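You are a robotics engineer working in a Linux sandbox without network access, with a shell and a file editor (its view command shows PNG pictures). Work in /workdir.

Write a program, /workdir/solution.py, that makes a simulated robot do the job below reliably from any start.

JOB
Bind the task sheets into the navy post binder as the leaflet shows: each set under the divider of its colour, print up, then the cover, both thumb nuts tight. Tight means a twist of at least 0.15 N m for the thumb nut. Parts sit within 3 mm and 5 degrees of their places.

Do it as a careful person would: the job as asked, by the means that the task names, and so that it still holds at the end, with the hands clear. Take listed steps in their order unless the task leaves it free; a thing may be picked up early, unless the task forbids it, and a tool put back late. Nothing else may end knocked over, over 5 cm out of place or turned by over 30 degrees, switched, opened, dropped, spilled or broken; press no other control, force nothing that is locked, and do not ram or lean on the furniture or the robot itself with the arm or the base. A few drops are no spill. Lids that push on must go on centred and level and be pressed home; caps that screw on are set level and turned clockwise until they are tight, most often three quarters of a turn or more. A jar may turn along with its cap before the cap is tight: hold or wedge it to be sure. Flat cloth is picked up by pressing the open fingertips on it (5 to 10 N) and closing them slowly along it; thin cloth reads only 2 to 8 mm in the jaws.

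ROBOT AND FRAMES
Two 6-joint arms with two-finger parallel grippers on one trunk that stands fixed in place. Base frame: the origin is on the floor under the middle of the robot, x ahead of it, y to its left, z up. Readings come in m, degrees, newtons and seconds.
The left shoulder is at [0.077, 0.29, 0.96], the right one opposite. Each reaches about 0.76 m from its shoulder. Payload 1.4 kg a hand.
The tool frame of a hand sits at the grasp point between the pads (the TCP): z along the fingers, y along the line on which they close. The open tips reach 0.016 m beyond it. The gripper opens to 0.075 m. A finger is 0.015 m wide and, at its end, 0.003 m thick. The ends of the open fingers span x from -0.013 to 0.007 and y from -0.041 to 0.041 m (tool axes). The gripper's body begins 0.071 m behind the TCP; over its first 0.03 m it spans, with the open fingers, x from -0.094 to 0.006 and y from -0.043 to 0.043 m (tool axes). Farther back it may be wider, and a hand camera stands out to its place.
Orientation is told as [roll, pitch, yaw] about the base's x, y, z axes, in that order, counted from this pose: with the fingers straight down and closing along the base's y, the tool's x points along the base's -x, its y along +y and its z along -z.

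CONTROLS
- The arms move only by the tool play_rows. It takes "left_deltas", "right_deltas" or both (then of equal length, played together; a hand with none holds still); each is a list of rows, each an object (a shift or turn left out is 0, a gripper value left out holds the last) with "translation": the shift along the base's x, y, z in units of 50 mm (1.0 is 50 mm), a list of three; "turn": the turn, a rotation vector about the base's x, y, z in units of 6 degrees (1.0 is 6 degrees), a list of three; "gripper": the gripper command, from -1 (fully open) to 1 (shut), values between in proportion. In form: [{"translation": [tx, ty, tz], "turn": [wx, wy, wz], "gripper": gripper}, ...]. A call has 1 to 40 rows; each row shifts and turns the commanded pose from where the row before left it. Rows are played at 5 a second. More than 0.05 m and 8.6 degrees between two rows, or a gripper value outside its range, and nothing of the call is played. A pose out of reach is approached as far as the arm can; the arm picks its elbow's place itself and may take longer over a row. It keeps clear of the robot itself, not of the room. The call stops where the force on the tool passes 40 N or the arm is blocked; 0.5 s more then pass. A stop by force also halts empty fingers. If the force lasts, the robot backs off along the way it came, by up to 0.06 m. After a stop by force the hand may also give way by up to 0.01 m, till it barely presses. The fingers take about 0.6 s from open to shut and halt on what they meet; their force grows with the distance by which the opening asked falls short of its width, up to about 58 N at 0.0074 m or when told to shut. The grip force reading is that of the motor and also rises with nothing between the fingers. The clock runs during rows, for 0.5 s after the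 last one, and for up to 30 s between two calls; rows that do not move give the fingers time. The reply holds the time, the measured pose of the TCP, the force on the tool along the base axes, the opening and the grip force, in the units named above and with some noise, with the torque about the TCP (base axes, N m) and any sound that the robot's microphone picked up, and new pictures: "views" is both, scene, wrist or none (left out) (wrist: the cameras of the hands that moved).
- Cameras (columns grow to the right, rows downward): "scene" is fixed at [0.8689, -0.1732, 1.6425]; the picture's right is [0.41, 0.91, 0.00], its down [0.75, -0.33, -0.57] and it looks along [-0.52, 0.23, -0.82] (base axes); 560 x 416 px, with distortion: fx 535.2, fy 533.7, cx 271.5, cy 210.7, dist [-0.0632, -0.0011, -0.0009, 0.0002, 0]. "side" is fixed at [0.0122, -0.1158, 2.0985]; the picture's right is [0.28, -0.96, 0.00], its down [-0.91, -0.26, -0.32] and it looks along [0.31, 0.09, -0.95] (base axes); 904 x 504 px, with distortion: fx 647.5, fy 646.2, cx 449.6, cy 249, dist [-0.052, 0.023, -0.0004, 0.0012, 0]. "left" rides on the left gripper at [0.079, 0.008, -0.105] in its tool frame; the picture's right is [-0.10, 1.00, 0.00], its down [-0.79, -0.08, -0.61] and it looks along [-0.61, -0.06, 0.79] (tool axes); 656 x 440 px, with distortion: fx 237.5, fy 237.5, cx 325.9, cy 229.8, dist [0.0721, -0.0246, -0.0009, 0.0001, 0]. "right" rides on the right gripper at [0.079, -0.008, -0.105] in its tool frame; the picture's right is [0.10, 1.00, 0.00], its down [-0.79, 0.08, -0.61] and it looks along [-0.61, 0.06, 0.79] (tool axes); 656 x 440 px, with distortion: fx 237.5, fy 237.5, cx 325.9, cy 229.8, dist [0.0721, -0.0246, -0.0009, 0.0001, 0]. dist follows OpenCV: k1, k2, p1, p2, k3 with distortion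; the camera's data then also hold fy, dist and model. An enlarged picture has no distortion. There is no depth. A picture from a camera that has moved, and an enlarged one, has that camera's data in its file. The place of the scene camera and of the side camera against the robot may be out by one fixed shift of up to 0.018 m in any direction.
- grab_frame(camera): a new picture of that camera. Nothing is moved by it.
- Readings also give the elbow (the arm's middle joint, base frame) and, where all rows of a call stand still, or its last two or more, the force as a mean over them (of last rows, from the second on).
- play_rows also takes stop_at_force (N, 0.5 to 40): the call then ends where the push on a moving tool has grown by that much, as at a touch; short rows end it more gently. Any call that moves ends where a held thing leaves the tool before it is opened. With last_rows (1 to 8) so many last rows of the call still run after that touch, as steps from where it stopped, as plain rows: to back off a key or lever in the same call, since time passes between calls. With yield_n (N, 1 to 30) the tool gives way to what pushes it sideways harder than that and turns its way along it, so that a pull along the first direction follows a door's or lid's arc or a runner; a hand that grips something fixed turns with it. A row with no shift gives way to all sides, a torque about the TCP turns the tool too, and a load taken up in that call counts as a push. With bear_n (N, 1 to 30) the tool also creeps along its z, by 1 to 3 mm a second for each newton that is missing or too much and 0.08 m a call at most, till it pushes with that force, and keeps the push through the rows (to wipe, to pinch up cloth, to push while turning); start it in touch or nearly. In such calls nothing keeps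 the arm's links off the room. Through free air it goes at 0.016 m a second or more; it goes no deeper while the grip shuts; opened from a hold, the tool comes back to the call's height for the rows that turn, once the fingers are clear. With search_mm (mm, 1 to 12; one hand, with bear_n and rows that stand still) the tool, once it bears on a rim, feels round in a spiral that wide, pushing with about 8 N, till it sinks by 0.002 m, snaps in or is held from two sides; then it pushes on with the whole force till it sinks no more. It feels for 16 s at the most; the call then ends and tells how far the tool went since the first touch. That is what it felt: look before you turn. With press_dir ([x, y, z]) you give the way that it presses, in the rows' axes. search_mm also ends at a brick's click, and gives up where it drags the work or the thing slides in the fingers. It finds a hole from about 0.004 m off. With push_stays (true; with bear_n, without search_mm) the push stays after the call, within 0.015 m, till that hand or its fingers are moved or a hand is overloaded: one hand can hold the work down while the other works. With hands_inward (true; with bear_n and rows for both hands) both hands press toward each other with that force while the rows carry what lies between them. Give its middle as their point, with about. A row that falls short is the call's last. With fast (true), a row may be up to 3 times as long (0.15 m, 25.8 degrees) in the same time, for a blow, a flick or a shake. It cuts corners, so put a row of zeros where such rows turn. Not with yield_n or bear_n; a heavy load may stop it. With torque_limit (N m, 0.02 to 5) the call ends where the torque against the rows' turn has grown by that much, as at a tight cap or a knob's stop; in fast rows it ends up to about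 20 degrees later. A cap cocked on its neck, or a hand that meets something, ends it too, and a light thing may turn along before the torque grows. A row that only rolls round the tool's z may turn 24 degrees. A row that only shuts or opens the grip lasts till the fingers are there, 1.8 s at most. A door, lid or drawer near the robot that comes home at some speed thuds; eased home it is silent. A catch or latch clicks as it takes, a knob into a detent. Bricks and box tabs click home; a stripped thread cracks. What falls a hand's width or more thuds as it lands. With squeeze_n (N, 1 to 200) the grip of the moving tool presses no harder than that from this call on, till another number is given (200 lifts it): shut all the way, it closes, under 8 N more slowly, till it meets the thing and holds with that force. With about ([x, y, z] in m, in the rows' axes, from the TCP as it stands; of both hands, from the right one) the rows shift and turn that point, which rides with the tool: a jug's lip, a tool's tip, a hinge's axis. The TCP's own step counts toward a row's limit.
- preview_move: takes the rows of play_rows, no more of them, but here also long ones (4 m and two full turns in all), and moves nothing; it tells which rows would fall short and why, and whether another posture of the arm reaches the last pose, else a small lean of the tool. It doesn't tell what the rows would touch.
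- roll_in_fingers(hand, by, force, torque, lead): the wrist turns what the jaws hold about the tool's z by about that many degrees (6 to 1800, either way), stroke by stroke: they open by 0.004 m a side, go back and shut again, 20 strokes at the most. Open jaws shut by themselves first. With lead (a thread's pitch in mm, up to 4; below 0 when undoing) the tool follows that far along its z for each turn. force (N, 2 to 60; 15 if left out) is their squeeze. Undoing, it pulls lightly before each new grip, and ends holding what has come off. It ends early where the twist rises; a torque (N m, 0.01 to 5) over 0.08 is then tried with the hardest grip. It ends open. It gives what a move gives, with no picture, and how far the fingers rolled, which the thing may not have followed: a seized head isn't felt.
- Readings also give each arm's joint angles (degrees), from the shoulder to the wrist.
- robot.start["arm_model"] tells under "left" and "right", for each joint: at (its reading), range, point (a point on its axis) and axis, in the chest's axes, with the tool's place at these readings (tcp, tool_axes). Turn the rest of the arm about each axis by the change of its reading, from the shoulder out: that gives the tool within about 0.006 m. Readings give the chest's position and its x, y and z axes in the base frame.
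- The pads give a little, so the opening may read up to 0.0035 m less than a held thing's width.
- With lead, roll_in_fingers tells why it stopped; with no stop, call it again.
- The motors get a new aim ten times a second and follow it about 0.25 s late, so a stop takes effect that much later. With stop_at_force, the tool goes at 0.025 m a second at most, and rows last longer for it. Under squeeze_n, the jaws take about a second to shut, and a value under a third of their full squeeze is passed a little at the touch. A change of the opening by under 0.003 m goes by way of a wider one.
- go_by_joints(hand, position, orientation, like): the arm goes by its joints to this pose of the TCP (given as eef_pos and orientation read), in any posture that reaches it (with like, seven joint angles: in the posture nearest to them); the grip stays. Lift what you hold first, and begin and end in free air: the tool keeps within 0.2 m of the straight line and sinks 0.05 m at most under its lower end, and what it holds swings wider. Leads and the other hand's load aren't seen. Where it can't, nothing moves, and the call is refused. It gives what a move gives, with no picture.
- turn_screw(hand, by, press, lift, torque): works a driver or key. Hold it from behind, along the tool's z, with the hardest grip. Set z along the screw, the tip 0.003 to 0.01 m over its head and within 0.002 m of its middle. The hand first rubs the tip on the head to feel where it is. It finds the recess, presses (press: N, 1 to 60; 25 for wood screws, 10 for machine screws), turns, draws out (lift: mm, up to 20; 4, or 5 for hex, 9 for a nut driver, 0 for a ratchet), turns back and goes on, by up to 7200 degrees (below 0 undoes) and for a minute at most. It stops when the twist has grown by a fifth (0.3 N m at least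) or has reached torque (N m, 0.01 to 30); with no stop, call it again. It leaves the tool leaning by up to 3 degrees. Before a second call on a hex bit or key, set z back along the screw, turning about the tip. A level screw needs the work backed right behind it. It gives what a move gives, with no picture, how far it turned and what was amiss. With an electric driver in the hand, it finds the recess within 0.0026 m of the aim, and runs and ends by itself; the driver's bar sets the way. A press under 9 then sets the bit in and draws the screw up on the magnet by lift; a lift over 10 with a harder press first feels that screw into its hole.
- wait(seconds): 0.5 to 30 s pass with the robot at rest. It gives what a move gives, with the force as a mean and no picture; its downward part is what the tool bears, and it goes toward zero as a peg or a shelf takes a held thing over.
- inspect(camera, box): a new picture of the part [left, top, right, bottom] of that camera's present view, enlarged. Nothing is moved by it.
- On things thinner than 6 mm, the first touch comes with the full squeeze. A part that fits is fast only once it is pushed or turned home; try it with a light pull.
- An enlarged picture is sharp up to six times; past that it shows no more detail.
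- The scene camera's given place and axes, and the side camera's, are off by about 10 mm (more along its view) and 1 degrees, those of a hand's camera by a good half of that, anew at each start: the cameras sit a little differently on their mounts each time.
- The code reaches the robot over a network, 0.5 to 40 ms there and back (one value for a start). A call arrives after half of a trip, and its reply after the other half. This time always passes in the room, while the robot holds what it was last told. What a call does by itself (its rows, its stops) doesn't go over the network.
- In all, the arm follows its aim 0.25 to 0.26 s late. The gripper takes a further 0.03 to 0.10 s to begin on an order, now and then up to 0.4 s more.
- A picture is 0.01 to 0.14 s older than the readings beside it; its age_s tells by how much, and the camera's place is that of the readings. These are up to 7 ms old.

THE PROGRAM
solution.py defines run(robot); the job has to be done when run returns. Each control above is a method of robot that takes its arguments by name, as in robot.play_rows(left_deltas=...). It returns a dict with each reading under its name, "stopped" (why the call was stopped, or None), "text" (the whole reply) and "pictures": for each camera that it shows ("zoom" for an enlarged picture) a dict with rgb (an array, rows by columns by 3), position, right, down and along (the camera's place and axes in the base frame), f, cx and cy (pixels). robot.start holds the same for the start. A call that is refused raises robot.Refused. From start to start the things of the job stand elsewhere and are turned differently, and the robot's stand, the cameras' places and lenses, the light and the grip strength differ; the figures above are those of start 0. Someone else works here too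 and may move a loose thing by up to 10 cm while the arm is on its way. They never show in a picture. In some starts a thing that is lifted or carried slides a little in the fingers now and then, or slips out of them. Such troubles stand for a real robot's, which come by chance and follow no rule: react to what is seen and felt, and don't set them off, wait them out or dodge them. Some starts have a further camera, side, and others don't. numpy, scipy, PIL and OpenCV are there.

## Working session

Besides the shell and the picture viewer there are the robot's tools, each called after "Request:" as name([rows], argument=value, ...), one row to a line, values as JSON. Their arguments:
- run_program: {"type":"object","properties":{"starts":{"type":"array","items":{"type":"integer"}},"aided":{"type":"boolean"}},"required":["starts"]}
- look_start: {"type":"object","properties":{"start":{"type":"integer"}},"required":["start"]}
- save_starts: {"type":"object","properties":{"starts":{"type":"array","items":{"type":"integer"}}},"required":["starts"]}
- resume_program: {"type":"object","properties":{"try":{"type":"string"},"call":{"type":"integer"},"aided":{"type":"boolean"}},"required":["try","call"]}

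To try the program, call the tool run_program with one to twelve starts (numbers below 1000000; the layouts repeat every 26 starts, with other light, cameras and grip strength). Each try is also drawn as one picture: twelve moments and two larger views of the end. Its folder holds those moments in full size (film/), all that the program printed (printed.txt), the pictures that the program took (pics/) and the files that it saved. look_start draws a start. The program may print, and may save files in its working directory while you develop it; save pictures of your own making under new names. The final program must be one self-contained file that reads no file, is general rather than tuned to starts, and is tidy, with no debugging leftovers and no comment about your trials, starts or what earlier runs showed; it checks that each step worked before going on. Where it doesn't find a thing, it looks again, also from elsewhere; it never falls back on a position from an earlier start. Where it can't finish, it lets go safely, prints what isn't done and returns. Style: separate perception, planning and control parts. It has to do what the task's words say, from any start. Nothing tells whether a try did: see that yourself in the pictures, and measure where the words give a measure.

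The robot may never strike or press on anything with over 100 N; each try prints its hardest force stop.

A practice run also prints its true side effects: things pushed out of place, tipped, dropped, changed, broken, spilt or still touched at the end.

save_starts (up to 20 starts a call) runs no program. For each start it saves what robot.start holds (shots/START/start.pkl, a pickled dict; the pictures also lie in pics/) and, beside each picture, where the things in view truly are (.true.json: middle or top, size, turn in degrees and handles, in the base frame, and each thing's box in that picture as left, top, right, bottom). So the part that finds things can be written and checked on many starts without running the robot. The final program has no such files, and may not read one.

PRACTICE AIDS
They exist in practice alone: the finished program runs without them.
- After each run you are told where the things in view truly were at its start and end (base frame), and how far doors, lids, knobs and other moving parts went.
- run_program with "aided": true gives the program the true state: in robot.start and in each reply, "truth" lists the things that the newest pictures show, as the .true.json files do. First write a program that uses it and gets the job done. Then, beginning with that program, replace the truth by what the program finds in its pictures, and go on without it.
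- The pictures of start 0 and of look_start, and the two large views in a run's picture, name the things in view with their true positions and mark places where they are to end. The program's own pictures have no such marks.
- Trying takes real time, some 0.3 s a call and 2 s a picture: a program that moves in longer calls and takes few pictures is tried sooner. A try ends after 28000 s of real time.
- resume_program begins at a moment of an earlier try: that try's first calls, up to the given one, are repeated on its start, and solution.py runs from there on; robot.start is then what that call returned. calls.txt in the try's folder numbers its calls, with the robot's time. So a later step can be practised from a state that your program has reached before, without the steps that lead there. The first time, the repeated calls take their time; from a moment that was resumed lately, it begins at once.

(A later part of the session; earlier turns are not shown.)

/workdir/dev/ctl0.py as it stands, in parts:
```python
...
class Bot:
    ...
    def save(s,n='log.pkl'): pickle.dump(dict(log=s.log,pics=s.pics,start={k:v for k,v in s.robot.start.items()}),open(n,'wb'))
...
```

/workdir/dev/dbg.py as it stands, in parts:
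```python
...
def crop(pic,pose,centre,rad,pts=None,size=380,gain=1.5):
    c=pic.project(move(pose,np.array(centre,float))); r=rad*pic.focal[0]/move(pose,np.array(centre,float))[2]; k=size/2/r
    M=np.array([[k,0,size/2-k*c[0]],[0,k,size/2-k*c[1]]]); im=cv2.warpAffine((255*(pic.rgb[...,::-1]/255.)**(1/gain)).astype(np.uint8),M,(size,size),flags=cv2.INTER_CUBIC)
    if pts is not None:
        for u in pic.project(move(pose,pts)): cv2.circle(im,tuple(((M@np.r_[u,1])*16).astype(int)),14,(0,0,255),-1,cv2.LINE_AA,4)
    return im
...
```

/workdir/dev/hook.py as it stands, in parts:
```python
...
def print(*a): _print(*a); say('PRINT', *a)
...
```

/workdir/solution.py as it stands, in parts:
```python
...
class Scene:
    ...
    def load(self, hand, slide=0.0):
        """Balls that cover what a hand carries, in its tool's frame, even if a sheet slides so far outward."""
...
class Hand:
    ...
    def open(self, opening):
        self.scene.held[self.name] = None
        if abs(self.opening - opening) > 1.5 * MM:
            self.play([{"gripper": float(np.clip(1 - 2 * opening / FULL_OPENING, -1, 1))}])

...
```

Request:
run_program(starts=[208,209,210,211,212,213,214,215,216,217,218,219])

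```text
start 208: the program ran to its end; ended at 1309 s after 729 calls; force stops 0; side effects: none; picture: runs/050_start208/film.png
truly, at the start (base frame, m): navy post binder middle [0.425, 0.195, 0.767], turned 83.0 degrees; yellow task sheet set middle [0.42, -0.123, 0.83], turned -86.0 degrees; yellow divider middle [0.42, -0.215, 0.837], turned 90.0 degrees; pink task sheet set middle [0.42, -0.185, 0.83], turned -85.0 degrees; pink divider middle [0.42, -0.029, 0.837], turned 90.0 degrees; blue task sheet set middle [0.42, -0.061, 0.83], turned -89.0 degrees; blue divider middle [0.42, -0.153, 0.837], turned 90.0 degrees; navy binder cover middle [0.42, -0.092, 0.841], turned -85.0 degrees; thumb nut middle [0.507, 0.045, 0.758], turned 148.0 degrees; thumb nut middle [0.454, -0.306, 0.757], turned -38.0 degrees; highlighter cap middle [0.559, -0.361, 0.759], turned 178.0 degrees; desk sorter middle [0.42, -0.1, 0.776], turned -90.0 degrees; highlighter middle [0.562, -0.313, 0.759], turned 177.0 degrees; marker pen cap middle [0.604, -0.351, 0.759], turned 2.0 degrees; marker pen middle [0.602, -0.303, 0.759], turned 3.0 degrees
truly, at the end (base frame, m): navy post binder middle [0.424, 0.401, 0.767], turned -89.0 degrees; yellow task sheet set middle [0.423, 0.405, 0.756], turned -89.0 degrees; yellow divider middle [0.424, 0.398, 0.759], turned -89.0 degrees; pink task sheet set middle [0.424, 0.405, 0.763], turned -89.0 degrees; pink divider middle [0.424, 0.398, 0.766], turned -89.0 degrees; navy binder cover middle [0.424, 0.4, 0.775], turned -89.0 degrees; thumb nut middle [0.462, 0.469, 0.783], turned -65.0 degrees; thumb nut middle [0.403, 0.061, 0.761], turned -97.0 degrees; highlighter cap middle [0.559, -0.361, 0.759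], turned 178.0 degrees; highlighter middle [0.562, -0.313, 0.759], turned 177.0 degrees; marker pen cap middle [0.604, -0.351, 0.759], turned 2.0 degrees; marker pen middle [0.602, -0.303, 0.759], turned 3.0 degrees; desk sorter middle [0.42, -0.1, 0.776], turned -90.0 degrees; glue stick cap middle [0.59, -0.14, 0.831], turned -90.0 degrees
truly, parts that move: stapler arm turns from 0 (shut) to 9 (open) degrees: -0 at the start, -0 to -0 on the way, -0 at the end
Trying again: the blue task sheet set is not seen in the hand.
Trying again: the thumb nut 2 slipped out of the fingers.
Trying again: no loose thumb nut is to be found within reach.
Trying again: no loose thumb nut is to be found within reach.
Trying again: no loose thumb nut is to be found within reach.
Trying again: no loose thumb nut is to be found within reach.
Stopped: no loose thumb nut is to be found within reach.
Not done: the nut of post 1 is not tight.

start 209: the program ran to its end; ended at 891 s after 522 calls; force stops 0; side effects: none; picture: runs/050_start209/film.png
truly, at the start (base frame, m): navy post binder middle [0.464, 0.311, 0.767], turned -19.0 degrees; yellow task sheet set middle [0.47, -0.073, 0.83], turned -90.0 degrees; yellow divider middle [0.47, -0.165, 0.837], turned 90.0 degrees; pink task sheet set middle [0.47, -0.135, 0.83], turned -90.0 degrees; pink divider middle [0.47, 0.021, 0.837], turned 90.0 degrees; blue task sheet set middle [0.47, -0.011, 0.83], turned -90.0 degrees; blue divider middle [0.47, -0.103, 0.837], turned 90.0 degrees; navy binder cover middle [0.47, -0.042, 0.841], turned -90.0 degrees; thumb nut middle [0.369, 0.121, 0.757], turned -147.0 degrees; thumb nut middle [0.516, -0.236, 0.757], turned 114.0 degrees; desk sorter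 middle [0.47, -0.05, 0.776], turned -90.0 degrees; highlighter cap middle [0.609, -0.311, 0.759], turned 178.0 degrees; highlighter middle [0.612, -0.263, 0.759], turned 177.0 degrees; marker pen cap middle [0.654, -0.301, 0.759], turned 2.0 degrees
truly, at the end (base frame, m): navy post binder middle [0.415, 0.418, 0.767], turned -101.0 degrees; yellow task sheet set middle [0.416, 0.423, 0.756], turned -101.0 degrees; yellow divider middle [0.414, 0.416, 0.759], turned -101.0 degrees; pink task sheet set middle [0.416, 0.423, 0.763], turned -101.0 degrees; navy binder cover middle [0.414, 0.419, 0.775], turned -101.0 degrees; thumb nut middle [0.467, 0.477, 0.783], turned -50.0 degrees; thumb nut middle [0.388, 0.492, 0.783], turned -176.0 degrees; highlighter cap middle [0.609, -0.311, 0.759], turned 178.0 degrees
truly, parts that move: stapler arm turns from 0 (shut) to 9 (open) degrees: -0 at the start, -0 to -0 on the way, -0 at the end
Trying again: the blue task sheet set slipped out of the fingers.
The binder is complete.

start 210: the program ran to its end; ended at 909 s after 559 calls; force stops 0; side effects: none; picture: runs/050_start210/film.png
truly, at the start (base frame, m): navy post binder middle [0.424, 0.223, 0.767], turned 160.0 degrees; yellow task sheet set middle [0.413, -0.12, 0.83], turned -75.0 degrees; yellow divider middle [0.414, -0.212, 0.837], turned 90.0 degrees; pink task sheet set middle [0.413, -0.182, 0.83], turned -75.0 degrees; pink divider middle [0.413, -0.026, 0.837], turned 90.0 degrees; blue task sheet set middle [0.413, -0.058, 0.83], turned -75.0 degrees; blue divider middle [0.413, -0.15, 0.837], turned 90.0 degrees; navy binder cover middle [0.413, -0.089, 0.841], turned -76.0 degrees; thumb nut middle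 [0.497, 0.005, 0.763], turned -168.0 degrees; thumb nut middle [0.345, -0.268, 0.757], turned 48.0 degrees; desk sorter middle [0.413, -0.097, 0.776], turned -90.0 degrees; highlighter cap middle [0.559, -0.361, 0.759], turned 178.0 degrees; binder leaflet middle [0.672, 0.172, 0.883], turned -90.0 degrees; highlighter middle [0.562, -0.313, 0.759], turned 177.0 degrees; marker pen cap middle [0.604, -0.351, 0.759], turned 2.0 degrees; glue stick cap middle [0.59, -0.14, 0.831], turned -90.0 degrees
truly, at the end (base frame, m): navy post binder middle [0.434, 0.396, 0.767], turned -100.0 degrees; yellow task sheet set middle [0.434, 0.401, 0.756], turned -100.0 degrees; yellow divider middle [0.433, 0.394, 0.759], turned -100.0 degrees; pink task sheet set middle [0.434, 0.401, 0.763], turned -100.0 degrees; pink divider middle [0.434, 0.395, 0.766], turned -99.0 degrees; navy binder cover middle [0.433, 0.396, 0.775], turned -100.0 degrees; thumb nut middle [0.484, 0.456, 0.783], turned -110.0 degrees; thumb nut middle [0.405, 0.469, 0.783], turned -168.0 degrees; highlighter cap middle [0.559, -0.361, 0.759], turned 178.0 degrees; highlighter middle [0.562, -0.313, 0.759], turned 177.0 degrees; marker pen cap middle [0.604, -0.351, 0.759], turned 2.0 degrees; marker pen middle [0.602, -0.303, 0.759], turned 3.0 degrees; desk sorter middle [0.413, -0.097, 0.776], turned -90.0 degrees
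truly, parts that move: stapler arm turns from 0 (shut) to 9 (open) degrees: -0 at the start, -0 to -0 on the way, -0 at the end
The binder is complete.

start 211: the program ran to its end; ended at 956 s after 642 calls; force stops 0; side effects: none; picture: runs/050_start211/film.png
truly, at the start (base frame, m): navy post binder middle [0.427, 0.25, 0.767], turned 60.0 degrees; yellow task sheet set middle [0.42, -0.123, 0.83], turned -90.0 degrees; yellow divider middle [0.42, -0.215, 0.837], turned 90.0 degrees; pink task sheet set middle [0.42, -0.185, 0.83], turned -90.0 degrees; pink divider middle [0.42, -0.029, 0.837], turned 90.0 degrees; blue task sheet set middle [0.42, -0.061, 0.83], turned -90.0 degrees; blue divider middle [0.42, -0.153, 0.837], turned 90.0 degrees; navy binder cover middle [0.42, -0.092, 0.841], turned -90.0 degrees; thumb nut middle [0.434, 0.078, 0.757], turned 8.0 degrees; thumb nut middle [0.285, -0.001, 0.757], turned -65.0 degrees; desk sorter middle [0.42, -0.1, 0.776], turned -90.0 degrees; highlighter cap middle [0.56, -0.361, 0.759], turned 178.0 degrees; binder leaflet middle [0.68, 0.155, 0.883], turned -90.0 degrees; highlighter middle [0.562, -0.313, 0.759], turned 177.0 degrees; marker pen cap middle [0.604, -0.351, 0.759], turned 2.0 degrees; glue stick cap middle [0.59, -0.14, 0.831], turned -90.0 degrees
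truly, at the end (base frame, m): navy post binder middle [0.447, 0.379, 0.767], turned -91.0 degrees; yellow task sheet set middle [0.446, 0.384, 0.756], turned -91.0 degrees; yellow divider middle [0.446, 0.377, 0.759], turned -91.0 degrees; pink task sheet set middle [0.446, 0.384, 0.763], turned -91.0 degrees; pink divider middle [0.446, 0.377, 0.766], turned -91.0 degrees; blue task sheet set middle [0.447, 0.384, 0.769], turned -91.0 degrees; blue divider middle [0.446, 0.376, 0.772], turned -91.0 degrees; navy binder cover middle [0.446, 0.379, 0.775], turned -91.0 degrees; thumb nut middle [0.408, 0.446, 0.783], turned 75.0 degrees; thumb nut middle [0.488, 0.445, 0.783], turned -58.0 degrees; highlighter cap middle [0.56, -0.361, 0.759], turned 178.0 degrees; highlighter middle [0.562, -0.313, 0.759], turned 177.0 degrees; marker pen cap middle [0.604, -0.351, 0.759], turned 2.0 degrees; marker pen middle [0.602, -0.303, 0.759], turned 3.0 degrees; desk sorter middle [0.42, -0.1, 0.776], turned -90.0 degrees
truly, parts that move: stapler arm turns from 0 (shut) to 9 (open) degrees: -0 at the start, -0 to -0 on the way, -0 at the end
Trying again: the blue task sheet set is not seen in the hand.
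Trying again: the blue task sheet set is not seen in the hand.
Trying again: the blue task sheet set does not go onto the posts.
Trying again: the blue task sheet set is not seen in the hand.
Trying again: the blue task sheet set does not go onto the posts.
The binder is complete.

start 212: the program ran to its end; ended at 951 s after 566 calls; force stops 0; side effects: none; picture: runs/050_start212/film.png
truly, at the start (base frame, m): navy post binder middle [0.466, 0.132, 0.767], turned 103.0 degrees; yellow task sheet set middle [0.457, -0.191, 0.83], turned -106.0 degrees; yellow divider middle [0.465, -0.282, 0.837], turned 95.0 degrees; pink task sheet set middle [0.462, -0.253, 0.83], turned -106.0 degrees; pink divider middle [0.449, -0.097, 0.837], turned 95.0 degrees; blue task sheet set middle [0.451, -0.129, 0.83], turned -106.0 degrees; blue divider middle [0.46, -0.22, 0.837], turned 95.0 degrees; navy binder cover middle [0.454, -0.16, 0.841], turned -105.0 degrees; thumb nut middle [0.358, -0.076, 0.763], turned -72.0 degrees; thumb nut middle [0.376, -0.031, 0.758], turned 7.0 degrees; desk sorter middle [0.455, -0.168, 0.776], turned -85.0 degrees; glue stick cap middle [0.64, -0.19, 0.831], turned -90.0 degrees; glue stick middle [0.64, -0.19, 0.793], turned -90.0 degrees; highlighter middle [0.612, -0.363, 0.759], turned 177.0 degrees; highlighter cap middle [0.61, -0.411, 0.759], turned 178.0 degrees; marker pen middle [0.652, -0.353, 0.759], turned 3.0 degrees
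truly, at the end (base frame, m): navy post binder middle [0.463, 0.358, 0.767], turned -115.0 degrees; yellow task sheet set middle [0.464, 0.362, 0.756], turned -115.0 degrees; yellow divider middle [0.461, 0.356, 0.759], turned -115.0 degrees; pink task sheet set middle [0.464, 0.363, 0.763], turned -115.0 degrees; navy binder cover middle [0.463, 0.358, 0.775], turned -115.0 degrees; thumb nut middle [0.454, 0.436, 0.783], turned -15.0 degrees; thumb nut middle [0.527, 0.403, 0.783], turned 135.0 degrees; desk sorter middle [0.455, -0.168, 0.776], turned -85.0 degrees; highlighter cap middle [0.61, -0.411, 0.759], turned 178.0 degrees; highlighter middle [0.612, -0.363, 0.759], turned 177.0 degrees
truly, parts that move: stapler arm turns from 0 (shut) to 9 (open) degrees: -0 at the start, -0 to -0 on the way, -0 at the end
The binder is complete.

start 213: the program ran to its end; ended at 932 s after 588 calls; force stops 0; side effects: none; picture: runs/050_start213/film.png
truly, at the start (base frame, m): navy post binder middle [0.476, 0.157, 0.767], turned -112.0 degrees; yellow task sheet set middle [0.458, -0.253, 0.83], turned -85.0 degrees; yellow divider middle [0.448, -0.344, 0.837], turned 83.0 degrees; pink task sheet set middle [0.451, -0.315, 0.83], turned -85.0 degrees; pink divider middle [0.47, -0.159, 0.837], turned 83.0 degrees; blue task sheet set middle [0.466, -0.191, 0.83], turned -85.0 degrees; blue divider middle [0.455, -0.283, 0.837], turned 83.0 degrees; navy binder cover middle [0.462, -0.222, 0.841], turned -85.0 degrees; thumb nut middle [0.453, -0.043, 0.757], turned -73.0 degrees; thumb nut middle [0.544, -0.115, 0.763], turned 179.0 degrees; desk sorter middle [0.461, -0.23, 0.776], turned -97.0 degrees; highlighter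 cap middle [0.609, -0.461, 0.759], turned 178.0 degrees
truly, at the end (base frame, m): navy post binder middle [0.476, 0.374, 0.767], turned -107.0 degrees; yellow task sheet set middle [0.477, 0.378, 0.756], turned -107.0 degrees; yellow divider middle [0.475, 0.371, 0.759], turned -107.0 degrees; pink task sheet set middle [0.477, 0.378, 0.763], turned -107.0 degrees; pink divider middle [0.475, 0.371, 0.766], turned -107.0 degrees; navy binder cover middle [0.475, 0.373, 0.775], turned -107.0 degrees; thumb nut middle [0.458, 0.45, 0.783], turned -16.0 degrees; thumb nut middle [0.534, 0.426, 0.783], turned -152.0 degrees; desk sorter middle [0.461, -0.23, 0.776], turned -97.0 degrees; highlighter cap middle [0.609, -0.461, 0.759], turned 178.0 degrees; highlighter middle [0.612, -0.413, 0.759], turned 177.0 degrees; glue stick cap middle [0.64, -0.24, 0.831], turned -90.0 degrees; marker pen cap middle [0.654, -0.451, 0.759], turned 2.0 degrees; marker pen middle [0.652, -0.403, 0.759], turned 3.0 degrees
truly, parts that move: stapler arm turns from 0 (shut) to 9 (open) degrees: -0 at the start, -0 to -0 on the way, -0 at the end
The binder is complete.

start 214: the program ran to its end; ended at 881 s after 544 calls; force stops 0; side effects: none; picture: runs/050_start214/film.png
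truly, at the start (base frame, m): navy post binder middle [0.407, 0.198, 0.767], turned 168.0 degrees; yellow task sheet set middle [0.436, -0.127, 0.83], turned -91.0 degrees; yellow divider middle [0.434, -0.219, 0.837], turned 89.0 degrees; pink task sheet set middle [0.435, -0.189, 0.83], turned -91.0 degrees; pink divider middle [0.438, -0.033, 0.837], turned 89.0 degrees; blue task sheet set middle [0.437, -0.065, 0.83], turned -91.0 degrees; blue divider middle [0.435, -0.157, 0.837], turned 89.0 degrees; navy binder cover middle [0.437, -0.096, 0.841], turned -91.0 degrees; thumb nut middle [0.3, -0.051, 0.757], turned -4.0 degrees; thumb nut middle [0.398, -0.391, 0.757], turned -100.0 degrees; desk sorter middle [0.437, -0.104, 0.776], turned -91.0 degrees; glue stick cap middle [0.59, -0.19, 0.831], turned -90.0 degrees; glue stick middle [0.59, -0.19, 0.793], turned -90.0 degrees; highlighter middle [0.562, -0.363, 0.759], turned 177.0 degrees; marker pen middle [0.602, -0.353, 0.759], turned 3.0 degrees; highlighter cap middle [0.559, -0.411, 0.759], turned 178.0 degrees
truly, at the end (base frame, m): navy post binder middle [0.417, 0.37, 0.767], turned -97.0 degrees; yellow task sheet set middle [0.417, 0.374, 0.756], turned -97.0 degrees; yellow divider middle [0.416, 0.367, 0.759], turned -97.0 degrees; pink task sheet set middle [0.417, 0.375, 0.763], turned -97.0 degrees; pink divider middle [0.416, 0.367, 0.766], turned -97.0 degrees; blue task sheet set middle [0.416, 0.374, 0.769], turned -97.0 degrees; navy binder cover middle [0.416, 0.369, 0.775], turned -97.0 degrees; thumb nut middle [0.464, 0.431, 0.783], turned 27.0 degrees; thumb nut middle [0.385, 0.441, 0.783], turned -45.0 degrees; highlighter cap middle [0.559, -0.411, 0.759], turned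 178.0 degrees; highlighter middle [0.562, -0.363, 0.759], turned 177.0 degrees; marker pen cap middle [0.604, -0.401, 0.759], turned 2.0 degrees; marker pen middle [0.602, -0.353, 0.759], turned 3.0 degrees; glue stick cap middle [0.59, -0.19, 0.831], turned -90.0 degrees
truly, parts that move: stapler arm turns from 0 (shut) to 9 (open) degrees: -0 at the start, -0 to -0 on the way, -0 at the end
Trying again: the pink divider does not go onto the posts.
The binder is complete.

start 215: the program ran to its end; ended at 944 s after 579 calls; force stops 0; side effects: none; picture: runs/050_start215/film.png
truly, at the start (base frame, m): navy post binder middle [0.379, 0.25, 0.767], turned 66.0 degrees; yellow task sheet set middle [0.372, -0.129, 0.83], turned -90.0 degrees; yellow divider middle [0.373, -0.221, 0.837], turned 90.0 degrees; pink task sheet set middle [0.373, -0.191, 0.83], turned -90.0 degrees; pink divider middle [0.372, -0.035, 0.837], turned 90.0 degrees; blue task sheet set middle [0.372, -0.067, 0.83], turned -90.0 degrees; blue divider middle [0.372, -0.159, 0.837], turned 90.0 degrees; navy binder cover middle [0.372, -0.098, 0.841], turned -90.0 degrees; thumb nut middle [0.458, 0.08, 0.757], turned 65.0 degrees; thumb nut middle [0.227, 0.092, 0.757], turned 112.0 degrees; highlighter cap middle [0.509, -0.361, 0.759], turned 178.0 degrees; desk sorter middle [0.372, -0.106, 0.776], turned -90.0 degrees; binder leaflet middle [0.63, 0.155, 0.883], turned -90.0 degrees; highlighter middle [0.512, -0.313, 0.759], turned 177.0 degrees; marker pen cap middle [0.554, -0.351, 0.759], turned 2.0 degrees; marker pen middle [0.552, -0.303, 0.759], turned 3.0 degrees
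truly, at the end (base frame, m): navy post binder middle [0.379, 0.417, 0.767], turned -91.0 degrees; yellow task sheet set middle [0.379, 0.421, 0.756], turned -91.0 degrees; yellow divider middle [0.379, 0.414, 0.759], turned -91.0 degrees; pink task sheet set middle [0.379, 0.422, 0.763], turned -91.0 degrees; pink divider middle [0.379, 0.415, 0.766], turned -91.0 degrees; blue task sheet set middle [0.379, 0.422, 0.769], turned -91.0 degrees; blue divider middle [0.379, 0.415, 0.772], turned -91.0 degrees; navy binder cover middle [0.379, 0.417, 0.775], turned -91.0 degrees; thumb nut middle [0.34, 0.484, 0.783], turned 111.0 degrees; thumb nut middle [0.42, 0.483, 0.783], turned -98.0 degrees; highlighter cap middle [0.509, -0.361, 0.759], turned 178.0 degrees; highlighter middle [0.512, -0.313, 0.759], turned 177.0 degrees; marker pen cap middle [0.554, -0.351, 0.759], turned 2.0 degrees; marker pen middle [0.552, -0.303, 0.759], turned 3.0 degrees; desk sorter middle [0.372, -0.106, 0.776], turned -90.0 degrees; glue stick cap middle [0.54, -0.14, 0.831], turned -90.0 degrees
truly, parts that move: stapler arm turns from 0 (shut) to 9 (open) degrees: -0 at the start, -0 to -0 on the way, -0 at the end
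Trying again: the sorter is not where it was.
The binder is complete.

start 216: the program ran to its end; ended at 893 s after 542 calls; force stops 2, the hardest at 40 N; side effects: none; picture: runs/050_start216/film.png
truly, at the start (base frame, m): navy post binder middle [0.462, 0.224, 0.767], turned 178.0 degrees; yellow task sheet set middle [0.47, -0.173, 0.83], turned -90.0 degrees; yellow divider middle [0.47, -0.265, 0.837], turned 90.0 degrees; pink task sheet set middle [0.47, -0.235, 0.83], turned -90.0 degrees; pink divider middle [0.47, -0.079, 0.837], turned 90.0 degrees; blue task sheet set middle [0.47, -0.111, 0.83], turned -90.0 degrees; blue divider middle [0.47, -0.203, 0.837], turned 90.0 degrees; navy binder cover middle [0.47, -0.142, 0.841], turned -90.0 degrees; thumb nut middle [0.578, 0.0, 0.757], turned -48.0 degrees; thumb nut middle [0.56, -0.359, 0.757], turned -91.0 degrees; desk sorter middle [0.47, -0.15, 0.776], turned -90.0 degrees; highlighter cap middle [0.609, -0.411, 0.759], turned 178.0 degrees; highlighter middle [0.612, -0.363, 0.759], turned 177.0 degrees
truly, at the end (base frame, m): navy post binder middle [0.463, 0.366, 0.767], turned -115.0 degrees; yellow divider middle [0.461, 0.364, 0.759], turned -115.0 degrees; pink divider middle [0.462, 0.364, 0.766], turned -115.0 degrees; navy binder cover middle [0.463, 0.365, 0.775], turned -115.0 degrees; thumb nut middle [0.528, 0.41, 0.783], turned -19.0 degrees; thumb nut middle [0.455, 0.443, 0.783], turned -53.0 degrees; highlighter cap middle [0.609, -0.411, 0.759], turned 178.0 degrees; desk sorter middle [0.47, -0.15, 0.776], turned -90.0 degrees; highlighter middle [0.612, -0.363, 0.759], turned 177.0 degrees
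truly, parts that move: stapler arm turns from 0 (shut) to 9 (open) degrees: -0 at the start, -0 to -0 on the way, -0 at the end
Trying again: the left hand was stopped in row 5 (left hand): the force on the tool passed its limit at 40 N (the readings are from after the stop); the commanded pose is now the measured one.
Trying again: the left arm did not get through: stopped in row 2 (left hand): the force on the tool passed its limit at 40 N (the readings are from after the stop); the commanded pose is now the measured one.
The binder is complete.

start 217: the program ran to its end; ended at 889 s after 538 calls; force stops 0; side effects: none; picture: runs/050_start217/film.png
truly, at the start (base frame, m): navy post binder middle [0.416, 0.25, 0.767], turned 126.0 degrees; yellow task sheet set middle [0.403, -0.122, 0.83], turned -99.0 degrees; yellow divider middle [0.4, -0.213, 0.837], turned 88.0 degrees; pink task sheet set middle [0.401, -0.184, 0.83], turned -99.0 degrees; pink divider middle [0.406, -0.027, 0.837], turned 88.0 degrees; blue task sheet set middle [0.405, -0.06, 0.83], turned -99.0 degrees; blue divider middle [0.402, -0.151, 0.837], turned 88.0 degrees; navy binder cover middle [0.404, -0.091, 0.841], turned -99.0 degrees; thumb nut middle [0.298, 0.04, 0.76], turned 20.0 degrees; thumb nut middle [0.417, 0.018, 0.763], turned -106.0 degrees; desk sorter middle [0.404, -0.099, 0.776], turned -92.0 degrees; highlighter cap middle [0.559, -0.361, 0.759], turned 178.0 degrees; binder leaflet middle [0.68, 0.155, 0.883], turned -90.0 degrees; highlighter middle [0.562, -0.313, 0.759], turned 177.0 degrees; marker pen cap middle [0.604, -0.351, 0.759], turned 2.0 degrees; glue stick cap middle [0.59, -0.14, 0.831], turned -90.0 degrees
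truly, at the end (base frame, m): navy post binder middle [0.425, 0.394, 0.767], turned -107.0 degrees; yellow task sheet set middle [0.426, 0.398, 0.756], turned -107.0 degrees; yellow divider middle [0.424, 0.392, 0.759], turned -107.0 degrees; navy binder cover middle [0.424, 0.394, 0.775], turned -107.0 degrees; thumb nut middle [0.483, 0.447, 0.783], turned -67.0 degrees; thumb nut middle [0.406, 0.47, 0.783], turned -97.0 degrees; highlighter cap middle [0.559, -0.361, 0.759], turned 178.0 degrees; highlighter middle [0.562, -0.313, 0.759], turned 177.0 degrees; marker pen cap middle [0.604, -0.351, 0.759], turned 2.0 degrees; marker pen middle [0.602, -0.303, 0.759], turned 3.0 degrees; desk sorter middle [0.404, -0.099, 0.776], turned -92.0 degrees
truly, parts that move: stapler arm turns from 0 (shut) to 9 (open) degrees: -0 at the start, -0 to -0 on the way, -0 at the end
The binder is complete.

start 218: the program ran to its end; ended at 890 s after 550 calls; force stops 0; side effects: none; picture: runs/050_start218/film.png
truly, at the start (base frame, m): navy post binder middle [0.459, 0.339, 0.767], turned -112.0 degrees; yellow task sheet set middle [0.473, -0.025, 0.83], turned -97.0 degrees; yellow divider middle [0.474, -0.116, 0.837], turned 91.0 degrees; pink task sheet set middle [0.474, -0.087, 0.83], turned -97.0 degrees; pink divider middle [0.472, 0.07, 0.837], turned 91.0 degrees; blue task sheet set middle [0.472, 0.037, 0.83], turned -97.0 degrees; blue divider middle [0.474, -0.054, 0.837], turned 91.0 degrees; navy binder cover middle [0.473, 0.006, 0.841], turned -96.0 degrees; thumb nut middle [0.431, 0.116, 0.763], turned -111.0 degrees; thumb nut middle [0.517, 0.148, 0.757], turned -7.0 degrees; desk sorter middle [0.473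, -0.002, 0.776], turned -89.0 degrees; binder leaflet middle [0.718, 0.269, 0.883], turned -89.0 degrees; highlighter cap middle [0.609, -0.261, 0.759], turned 178.0 degrees; glue stick cap middle [0.64, -0.04, 0.831], turned -90.0 degrees; highlighter middle [0.612, -0.213, 0.759], turned 177.0 degrees; glue stick middle [0.64, -0.04, 0.793], turned -90.0 degrees
truly, at the end (base frame, m): navy post binder middle [0.455, 0.353, 0.767], turned -113.0 degrees; yellow task sheet set middle [0.457, 0.358, 0.756], turned -113.0 degrees; yellow divider middle [0.454, 0.351, 0.759], turned -113.0 degrees; pink task sheet set middle [0.457, 0.358, 0.763], turned -113.0 degrees; pink divider middle [0.454, 0.351, 0.766], turned -113.0 degrees; blue task sheet set middle [0.457, 0.358, 0.769], turned -113.0 degrees; blue divider middle [0.454, 0.351, 0.772], turned -113.0 degrees; navy binder cover middle [0.455, 0.353, 0.775], turned -113.0 degrees; thumb nut middle [0.518, 0.4, 0.783], turned -112.0 degrees; thumb nut middle [0.444, 0.431, 0.783], turned 49.0 degrees; highlighter cap middle [0.609, -0.261, 0.759], turned 178.0 degrees
truly, parts that move: stapler arm turns from 0 (shut) to 9 (open) degrees: -0 at the start, -0 to -0 on the way, -0 at the end
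Trying again: the pink task sheet set does not go onto the posts.
The binder is complete.

start 219: the program ran to its end; ended at 895 s after 543 calls; force stops 0; side effects: none; picture: runs/050_start219/film.png
truly, at the start (base frame, m): navy post binder middle [0.446, 0.109, 0.767], turned 82.0 degrees; yellow task sheet set middle [0.459, -0.24, 0.83], turned -77.0 degrees; yellow divider middle [0.461, -0.332, 0.837], turned 92.0 degrees; pink task sheet set middle [0.461, -0.302, 0.83], turned -77.0 degrees; pink divider middle [0.456, -0.146, 0.837], turned 92.0 degrees; blue task sheet set middle [0.457, -0.178, 0.83], turned -77.0 degrees; blue divider middle [0.46, -0.27, 0.837], turned 92.0 degrees; navy binder cover middle [0.458, -0.209, 0.841], turned -78.0 degrees; thumb nut middle [0.517, -0.106, 0.763], turned 75.0 degrees; thumb nut middle [0.491, -0.038, 0.757], turned -104.0 degrees; desk sorter middle [0.458, -0.217, 0.776], turned -88.0 degrees; binder leaflet middle [0.688, 0.06, 0.883], turned -89.0 degrees
truly, at the end (base frame, m): navy post binder middle [0.435, 0.379, 0.767], turned -80.0 degrees; yellow task sheet set middle [0.434, 0.384, 0.756], turned -80.0 degrees; yellow divider middle [0.435, 0.377, 0.759], turned -80.0 degrees; pink divider middle [0.435, 0.377, 0.766], turned -80.0 degrees; navy binder cover middle [0.436, 0.379, 0.775], turned -80.0 degrees; thumb nut middle [0.384, 0.438, 0.783], turned -176.0 degrees; thumb nut middle [0.462, 0.453, 0.783], turned -43.0 degrees; desk sorter middle [0.458, -0.217, 0.776], turned -88.0 degrees; highlighter cap middle [0.609, -0.461, 0.759], turned 178.0 degrees; highlighter middle [0.612, -0.413, 0.759], turned 177.0 degrees; glue stick cap middle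 [0.64, -0.24, 0.831], turned -90.0 degrees; marker pen middle [0.652, -0.403, 0.759], turned 3.0 degrees; marker pen cap middle [0.654, -0.451, 0.759], turned 2.0 degrees
truly, parts that move: stapler arm turns from 0 (shut) to 9 (open) degrees: -0 at the start, -0 to -0 on the way, -0 at the end
The binder is complete.
```

```bash
cd /workdir; md5sum solution.py dev/final_v12.py; ls runs/050_start208/ runs/050_start208/film | head -50; tail -30 runs/050_start208/printed.txt; echo ----; tail -40 runs/050_start216/printed.txt
```

```text
13fde201e672b47a8b300dc371a05982  solution.py
13fde201e672b47a8b300dc371a05982  dev/final_v12.py
runs/050_start208/:
calls.txt
film
film.png
pics
printed.txt
solution.py

runs/050_start208/film:
00_0s.png
01_38s.png
02_104s.png
03_156s.png
04_265s.png
05_367s.png
06_590s.png
07_736s.png
08_877s.png
09_1004s.png
10_1171s.png
11_1309s.png
Trying again: the blue task sheet set is not seen in the hand.
Trying again: the thumb nut 2 slipped out of the fingers.
Trying again: no loose thumb nut is to be found within reach.
Trying again: no loose thumb nut is to be found within reach.
Trying again: no loose thumb nut is to be found within reach.
Trying again: no loose thumb nut is to be found within reach.
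Stopped: no loose thumb nut is to be found within reach.
Not done: the nut of post 1 is not tight.
----
Trying again: the left hand was stopped in row 5 (left hand): the force on the tool passed its limit at 40 N (the readings are from after the stop); the commanded pose is now the measured one.
Trying again: the left arm did not get through: stopped in row 2 (left hand): the force on the tool passed its limit at 40 N (the readings are from after the stop); the commanded pose is now the measured one.
The binder is complete.
```

View /workdir/runs/050_start208/film.png

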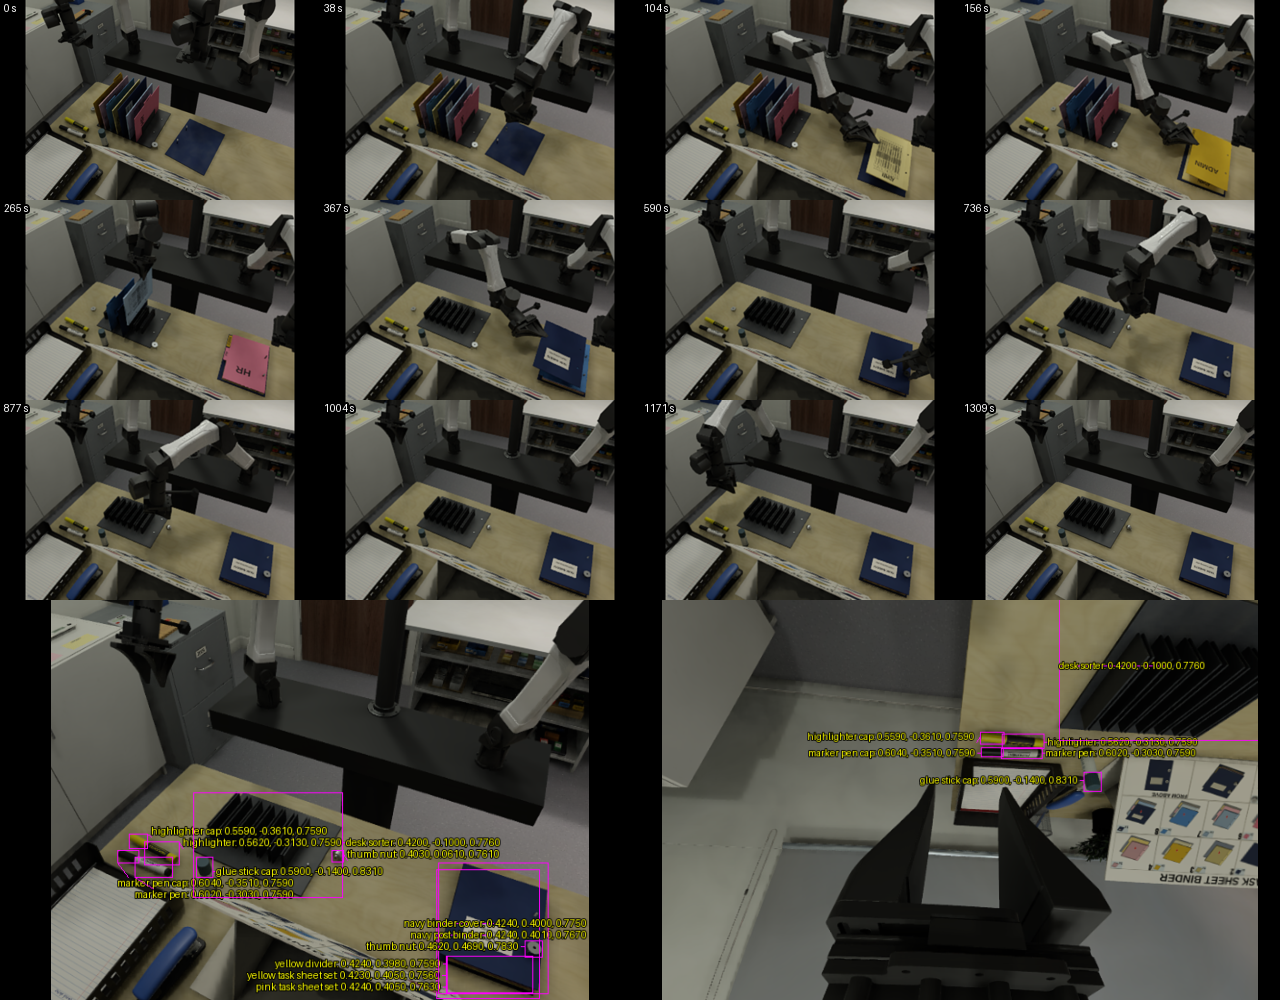

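```bash
cd /workdir; ls runs/050_start208/pics | tail -40; wc -l runs/050_start208/calls.txt; grep -n -i "stop" runs/050_start216/calls.txt | head -20
```

```text
742_zoom.json
742_zoom.png
745_right.json
745_right.png
748_left.json
748_left.png
751_right.json
751_right.png
754_left.json
754_left.png
755_zoom.json
755_zoom.png
756_zoom.json
756_zoom.png
757_zoom.json
757_zoom.png
759_left.json
759_left.png
760_zoom.json
760_zoom.png
761_zoom.json
761_zoom.png
762_zoom.json
762_zoom.png
765_right.json
765_right.png
769_left.json
769_left.png
770_zoom.json
770_zoom.png
773_right.json
773_right.png
776_left.json
776_left.png
777_zoom.json
777_zoom.png
778_zoom.json
778_zoom.png
779_zoom.json
779_zoom.png
729 runs/050_start208/calls.txt
```

```bash
cd /workdir; cat > /tmp/find_nut_pics.py <<'E'
import json,glob,numpy as np
from PIL import Image
P=np.array([0.403,0.061,0.761])
out=[]
for j in sorted(glob.glob('runs/050_start208/pics/*.json')):
    n=int(j.split('/')[-1].split('_')[0])
    if n<520: continue
    d=json.load(open(j))
    try:
        pos=np.array(d['position']);r=np.array(d['right']);dn=np.array(d['down']);a=np.array(d['along'])
    except Exception as e:
        continue
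    f=d.get('f',d.get('fx'))
    v=P-pos;z=v@a
    if z<=0: continue
    u=d['cx']+f*(v@r)/z;w=d['cy']+f*(v@dn)/z
    im=Image.open(j[:-5]+'.png')
    if 0<u<im.width and 0<w<im.height:
        out.append((f/z,j,u,w))
for o in out: print(round(o[0]),o[1],round(o[2]),round(o[3]))
out.sort(reverse=True)
W=Image.new('RGB',(1200,600))
for i,(s,j,u,w) in enumerate(out[:8]):
    im=Image.open(j[:-5]+'.png').convert('RGB');h=int(s*0.04)
    W.paste(im.crop((int(u-h),int(w-h),int(u+h),int(w+h))).resize((300,300)),((i%4)*300,(i//4)*300))
W.save('/tmp/nut208.png');print([o[1] for o in out[:8]])
E
python3 /tmp/find_nut_pics.py; grep -n "def \|^class " solution.py | grep -i "nut"
```

```text
1171 runs/050_start208/pics/521_left.json 325 112
7021 runs/050_start208/pics/522_zoom.json 412 132
1445 runs/050_start208/pics/528_left.json 79 33
1050 runs/050_start208/pics/531_right.json 478 136
6518 runs/050_start208/pics/532_zoom.json 181 174
713 runs/050_start208/pics/535_left.json 46 311
1122 runs/050_start208/pics/539_left.json 296 138
6527 runs/050_start208/pics/540_zoom.json 309 97
754 runs/050_start208/pics/547_left.json 248 271
4616 runs/050_start208/pics/550_zoom.json 304 230
529 runs/050_start208/pics/557_left.json 220 368
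3237 runs/050_start208/pics/559_zoom.json 321 367
477 runs/050_start208/pics/562_scene.json 294 259
563 runs/050_start208/pics/563_side.json 437 261
1183 runs/050_start208/pics/565_left.json 328 118
901 runs/050_start208/pics/572_left.json 170 220
5551 runs/050_start208/pics/573_zoom.json 288 230
1069 runs/050_start208/pics/576_right.json 482 135
6638 runs/050_start208/pics/577_zoom.json 176 171
1134 runs/050_start208/pics/585_left.json 297 132
6418 runs/050_start208/pics/586_zoom.json 314 99
477 runs/050_start208/pics/599_scene.json 294 259
563 runs/050_start208/pics/600_side.json 437 261
849 runs/050_start208/pics/605_right.json 631 198
1174 runs/050_start208/pics/609_left.json 329 115
7057 runs/050_start208/pics/610_zoom.json 409 119
913 runs/050_start208/pics/616_left.json 167 218
5622 runs/050_start208/pics/617_zoom.json 284 226
1048 runs/050_start208/pics/620_right.json 476 138
6437 runs/050_start208/pics/621_zoom.json 185 166
1143 runs/050_start208/pics/629_left.json 298 131
6416 runs/050_start208/pics/630_zoom.json 311 101
757 runs/050_start208/pics/638_left.json 248 271
4635 runs/050_start208/pics/640_zoom.json 309 225
4651 runs/050_start208/pics/641_zoom.json 397 52
530 runs/050_start208/pics/648_left.json 218 365
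477 runs/050_start208/pics/653_scene.json 294 259
563 runs/050_start208/pics/654_side.json 437 261
1164 runs/050_start208/pics/656_left.json 331 114
7063 runs/050_start208/pics/657_zoom.json 404 114
1115 runs/050_start208/pics/663_left.json 116 149
1065 runs/050_start208/pics/666_right.json 481 135
6613 runs/050_start208/pics/667_zoom.json 178 174
1141 runs/050_start208/pics/674_left.json 296 134
6396 runs/050_start208/pics/675_zoom.json 312 104
701 runs/050_start208/pics/683_left.json 253 255
4230 runs/050_start208/pics/684_zoom.json 281 97
4235 runs/050_start208/pics/685_zoom.json 355 115
4240 runs/050_start208/pics/686_zoom.json 484 134
1376 runs/050_start208/pics/689_right.json 472 17
529 runs/050_start208/pics/692_left.json 217 366
477 runs/050_start208/pics/697_scene.json 294 259
563 runs/050_start208/pics/698_side.json 437 261
1113 runs/050_start208/pics/700_left.json 354 135
5755 runs/050_start208/pics/701_zoom.json 396 218
737 runs/050_start208/pics/704_right.json 565 268
1117 runs/050_start208/pics/707_left.json 118 146
896 runs/050_start208/pics/711_right.json 449 197
5524 runs/050_start208/pics/712_zoom.json 247 168
5401 runs/050_start208/pics/713_zoom.json 620 120
1133 runs/050_start208/pics/718_left.json 297 130
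6358 runs/050_start208/pics/719_zoom.json 311 101
717 runs/050_start208/pics/727_left.json 306 282
530 runs/050_start208/pics/733_left.json 221 367
3247 runs/050_start208/pics/736_zoom.json 323 365
477 runs/050_start208/pics/738_scene.json 294 259
563 runs/050_start208/pics/739_side.json 437 261
1177 runs/050_start208/pics/741_left.json 331 116
6767 runs/050_start208/pics/742_zoom.json 425 106
896 runs/050_start208/pics/748_left.json 175 216
1051 runs/050_start208/pics/751_right.json 475 139
567 runs/050_start208/pics/754_left.json 175 359
3511 runs/050_start208/pics/756_zoom.json 294 373
3479 runs/050_start208/pics/757_zoom.json 345 294
1076 runs/050_start208/pics/759_left.json 289 144
6531 runs/050_start208/pics/760_zoom.json 282 100
858 runs/050_start208/pics/769_left.json 190 238
5264 runs/050_start208/pics/770_zoom.json 294 228
531 runs/050_start208/pics/776_left.json 219 365
3247 runs/050_start208/pics/779_zoom.json 323 365
['runs/050_start208/pics/657_zoom.json', 'runs/050_start208/pics/610_zoom.json', 'runs/050_start208/pics/522_zoom.json', 'runs/050_start208/pics/742_zoom.json', 'runs/050_start208/pics/577_zoom.json', 'runs/050_start208/pics/667_zoom.json', 'runs/050_start208/pics/760_zoom.json', 'runs/050_start208/pics/540_zoom.json']
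542:    def loose_nuts(self):
944:def nut_shape(eye):
1148:def spot_nuts(picture, camera, screen, reach, near=None):
1181:def fit_loose_nut(pictures, camera, screen, point, floor):
1245:    def round_nut(self, name):
1351:    def nut(self, hand, name, pictures=None):
1458:    def nut_spots(self, camera, picture, near=None):
1468:    def find_nuts(self, hand, wide, tries=3, near=None):
1781:def nut_in_the_way(scene):
2015:def nut_grasp(yaw, tilt=0.0):
2028:def nut_ease(room, pose):
2043:def nut_pick(scene, name):
2062:def nut_stop(scene, hand, name):
2111:def nut_swing(grasp):
2126:def nut_on_post(post, height):
2131:def nut_stroke(scene, name, nut, grasp, longest):
2786:    def nut_places(self):
2800:    def find_nut(self):
2818:    def fetch_nut(self):
2834:    def pick_nut(self, hand, name, grasp):
2848:    def grip_nut(self, hand, name, grasp):
2855:    def see_held_nut(self, hand, pictures):
2863:    def turn_nut_over(self, hand):
2885:    def set_down_nut(self, hand):
2898:    def nut_miss(self, name, post):
2902:    def seat_nut(self, name, post):
2938:    def see_nut_over_post(self, name, post):
2949:    def see_lowered_nut(self, name):
3006:    def see_screwed_nut(self, post):
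```

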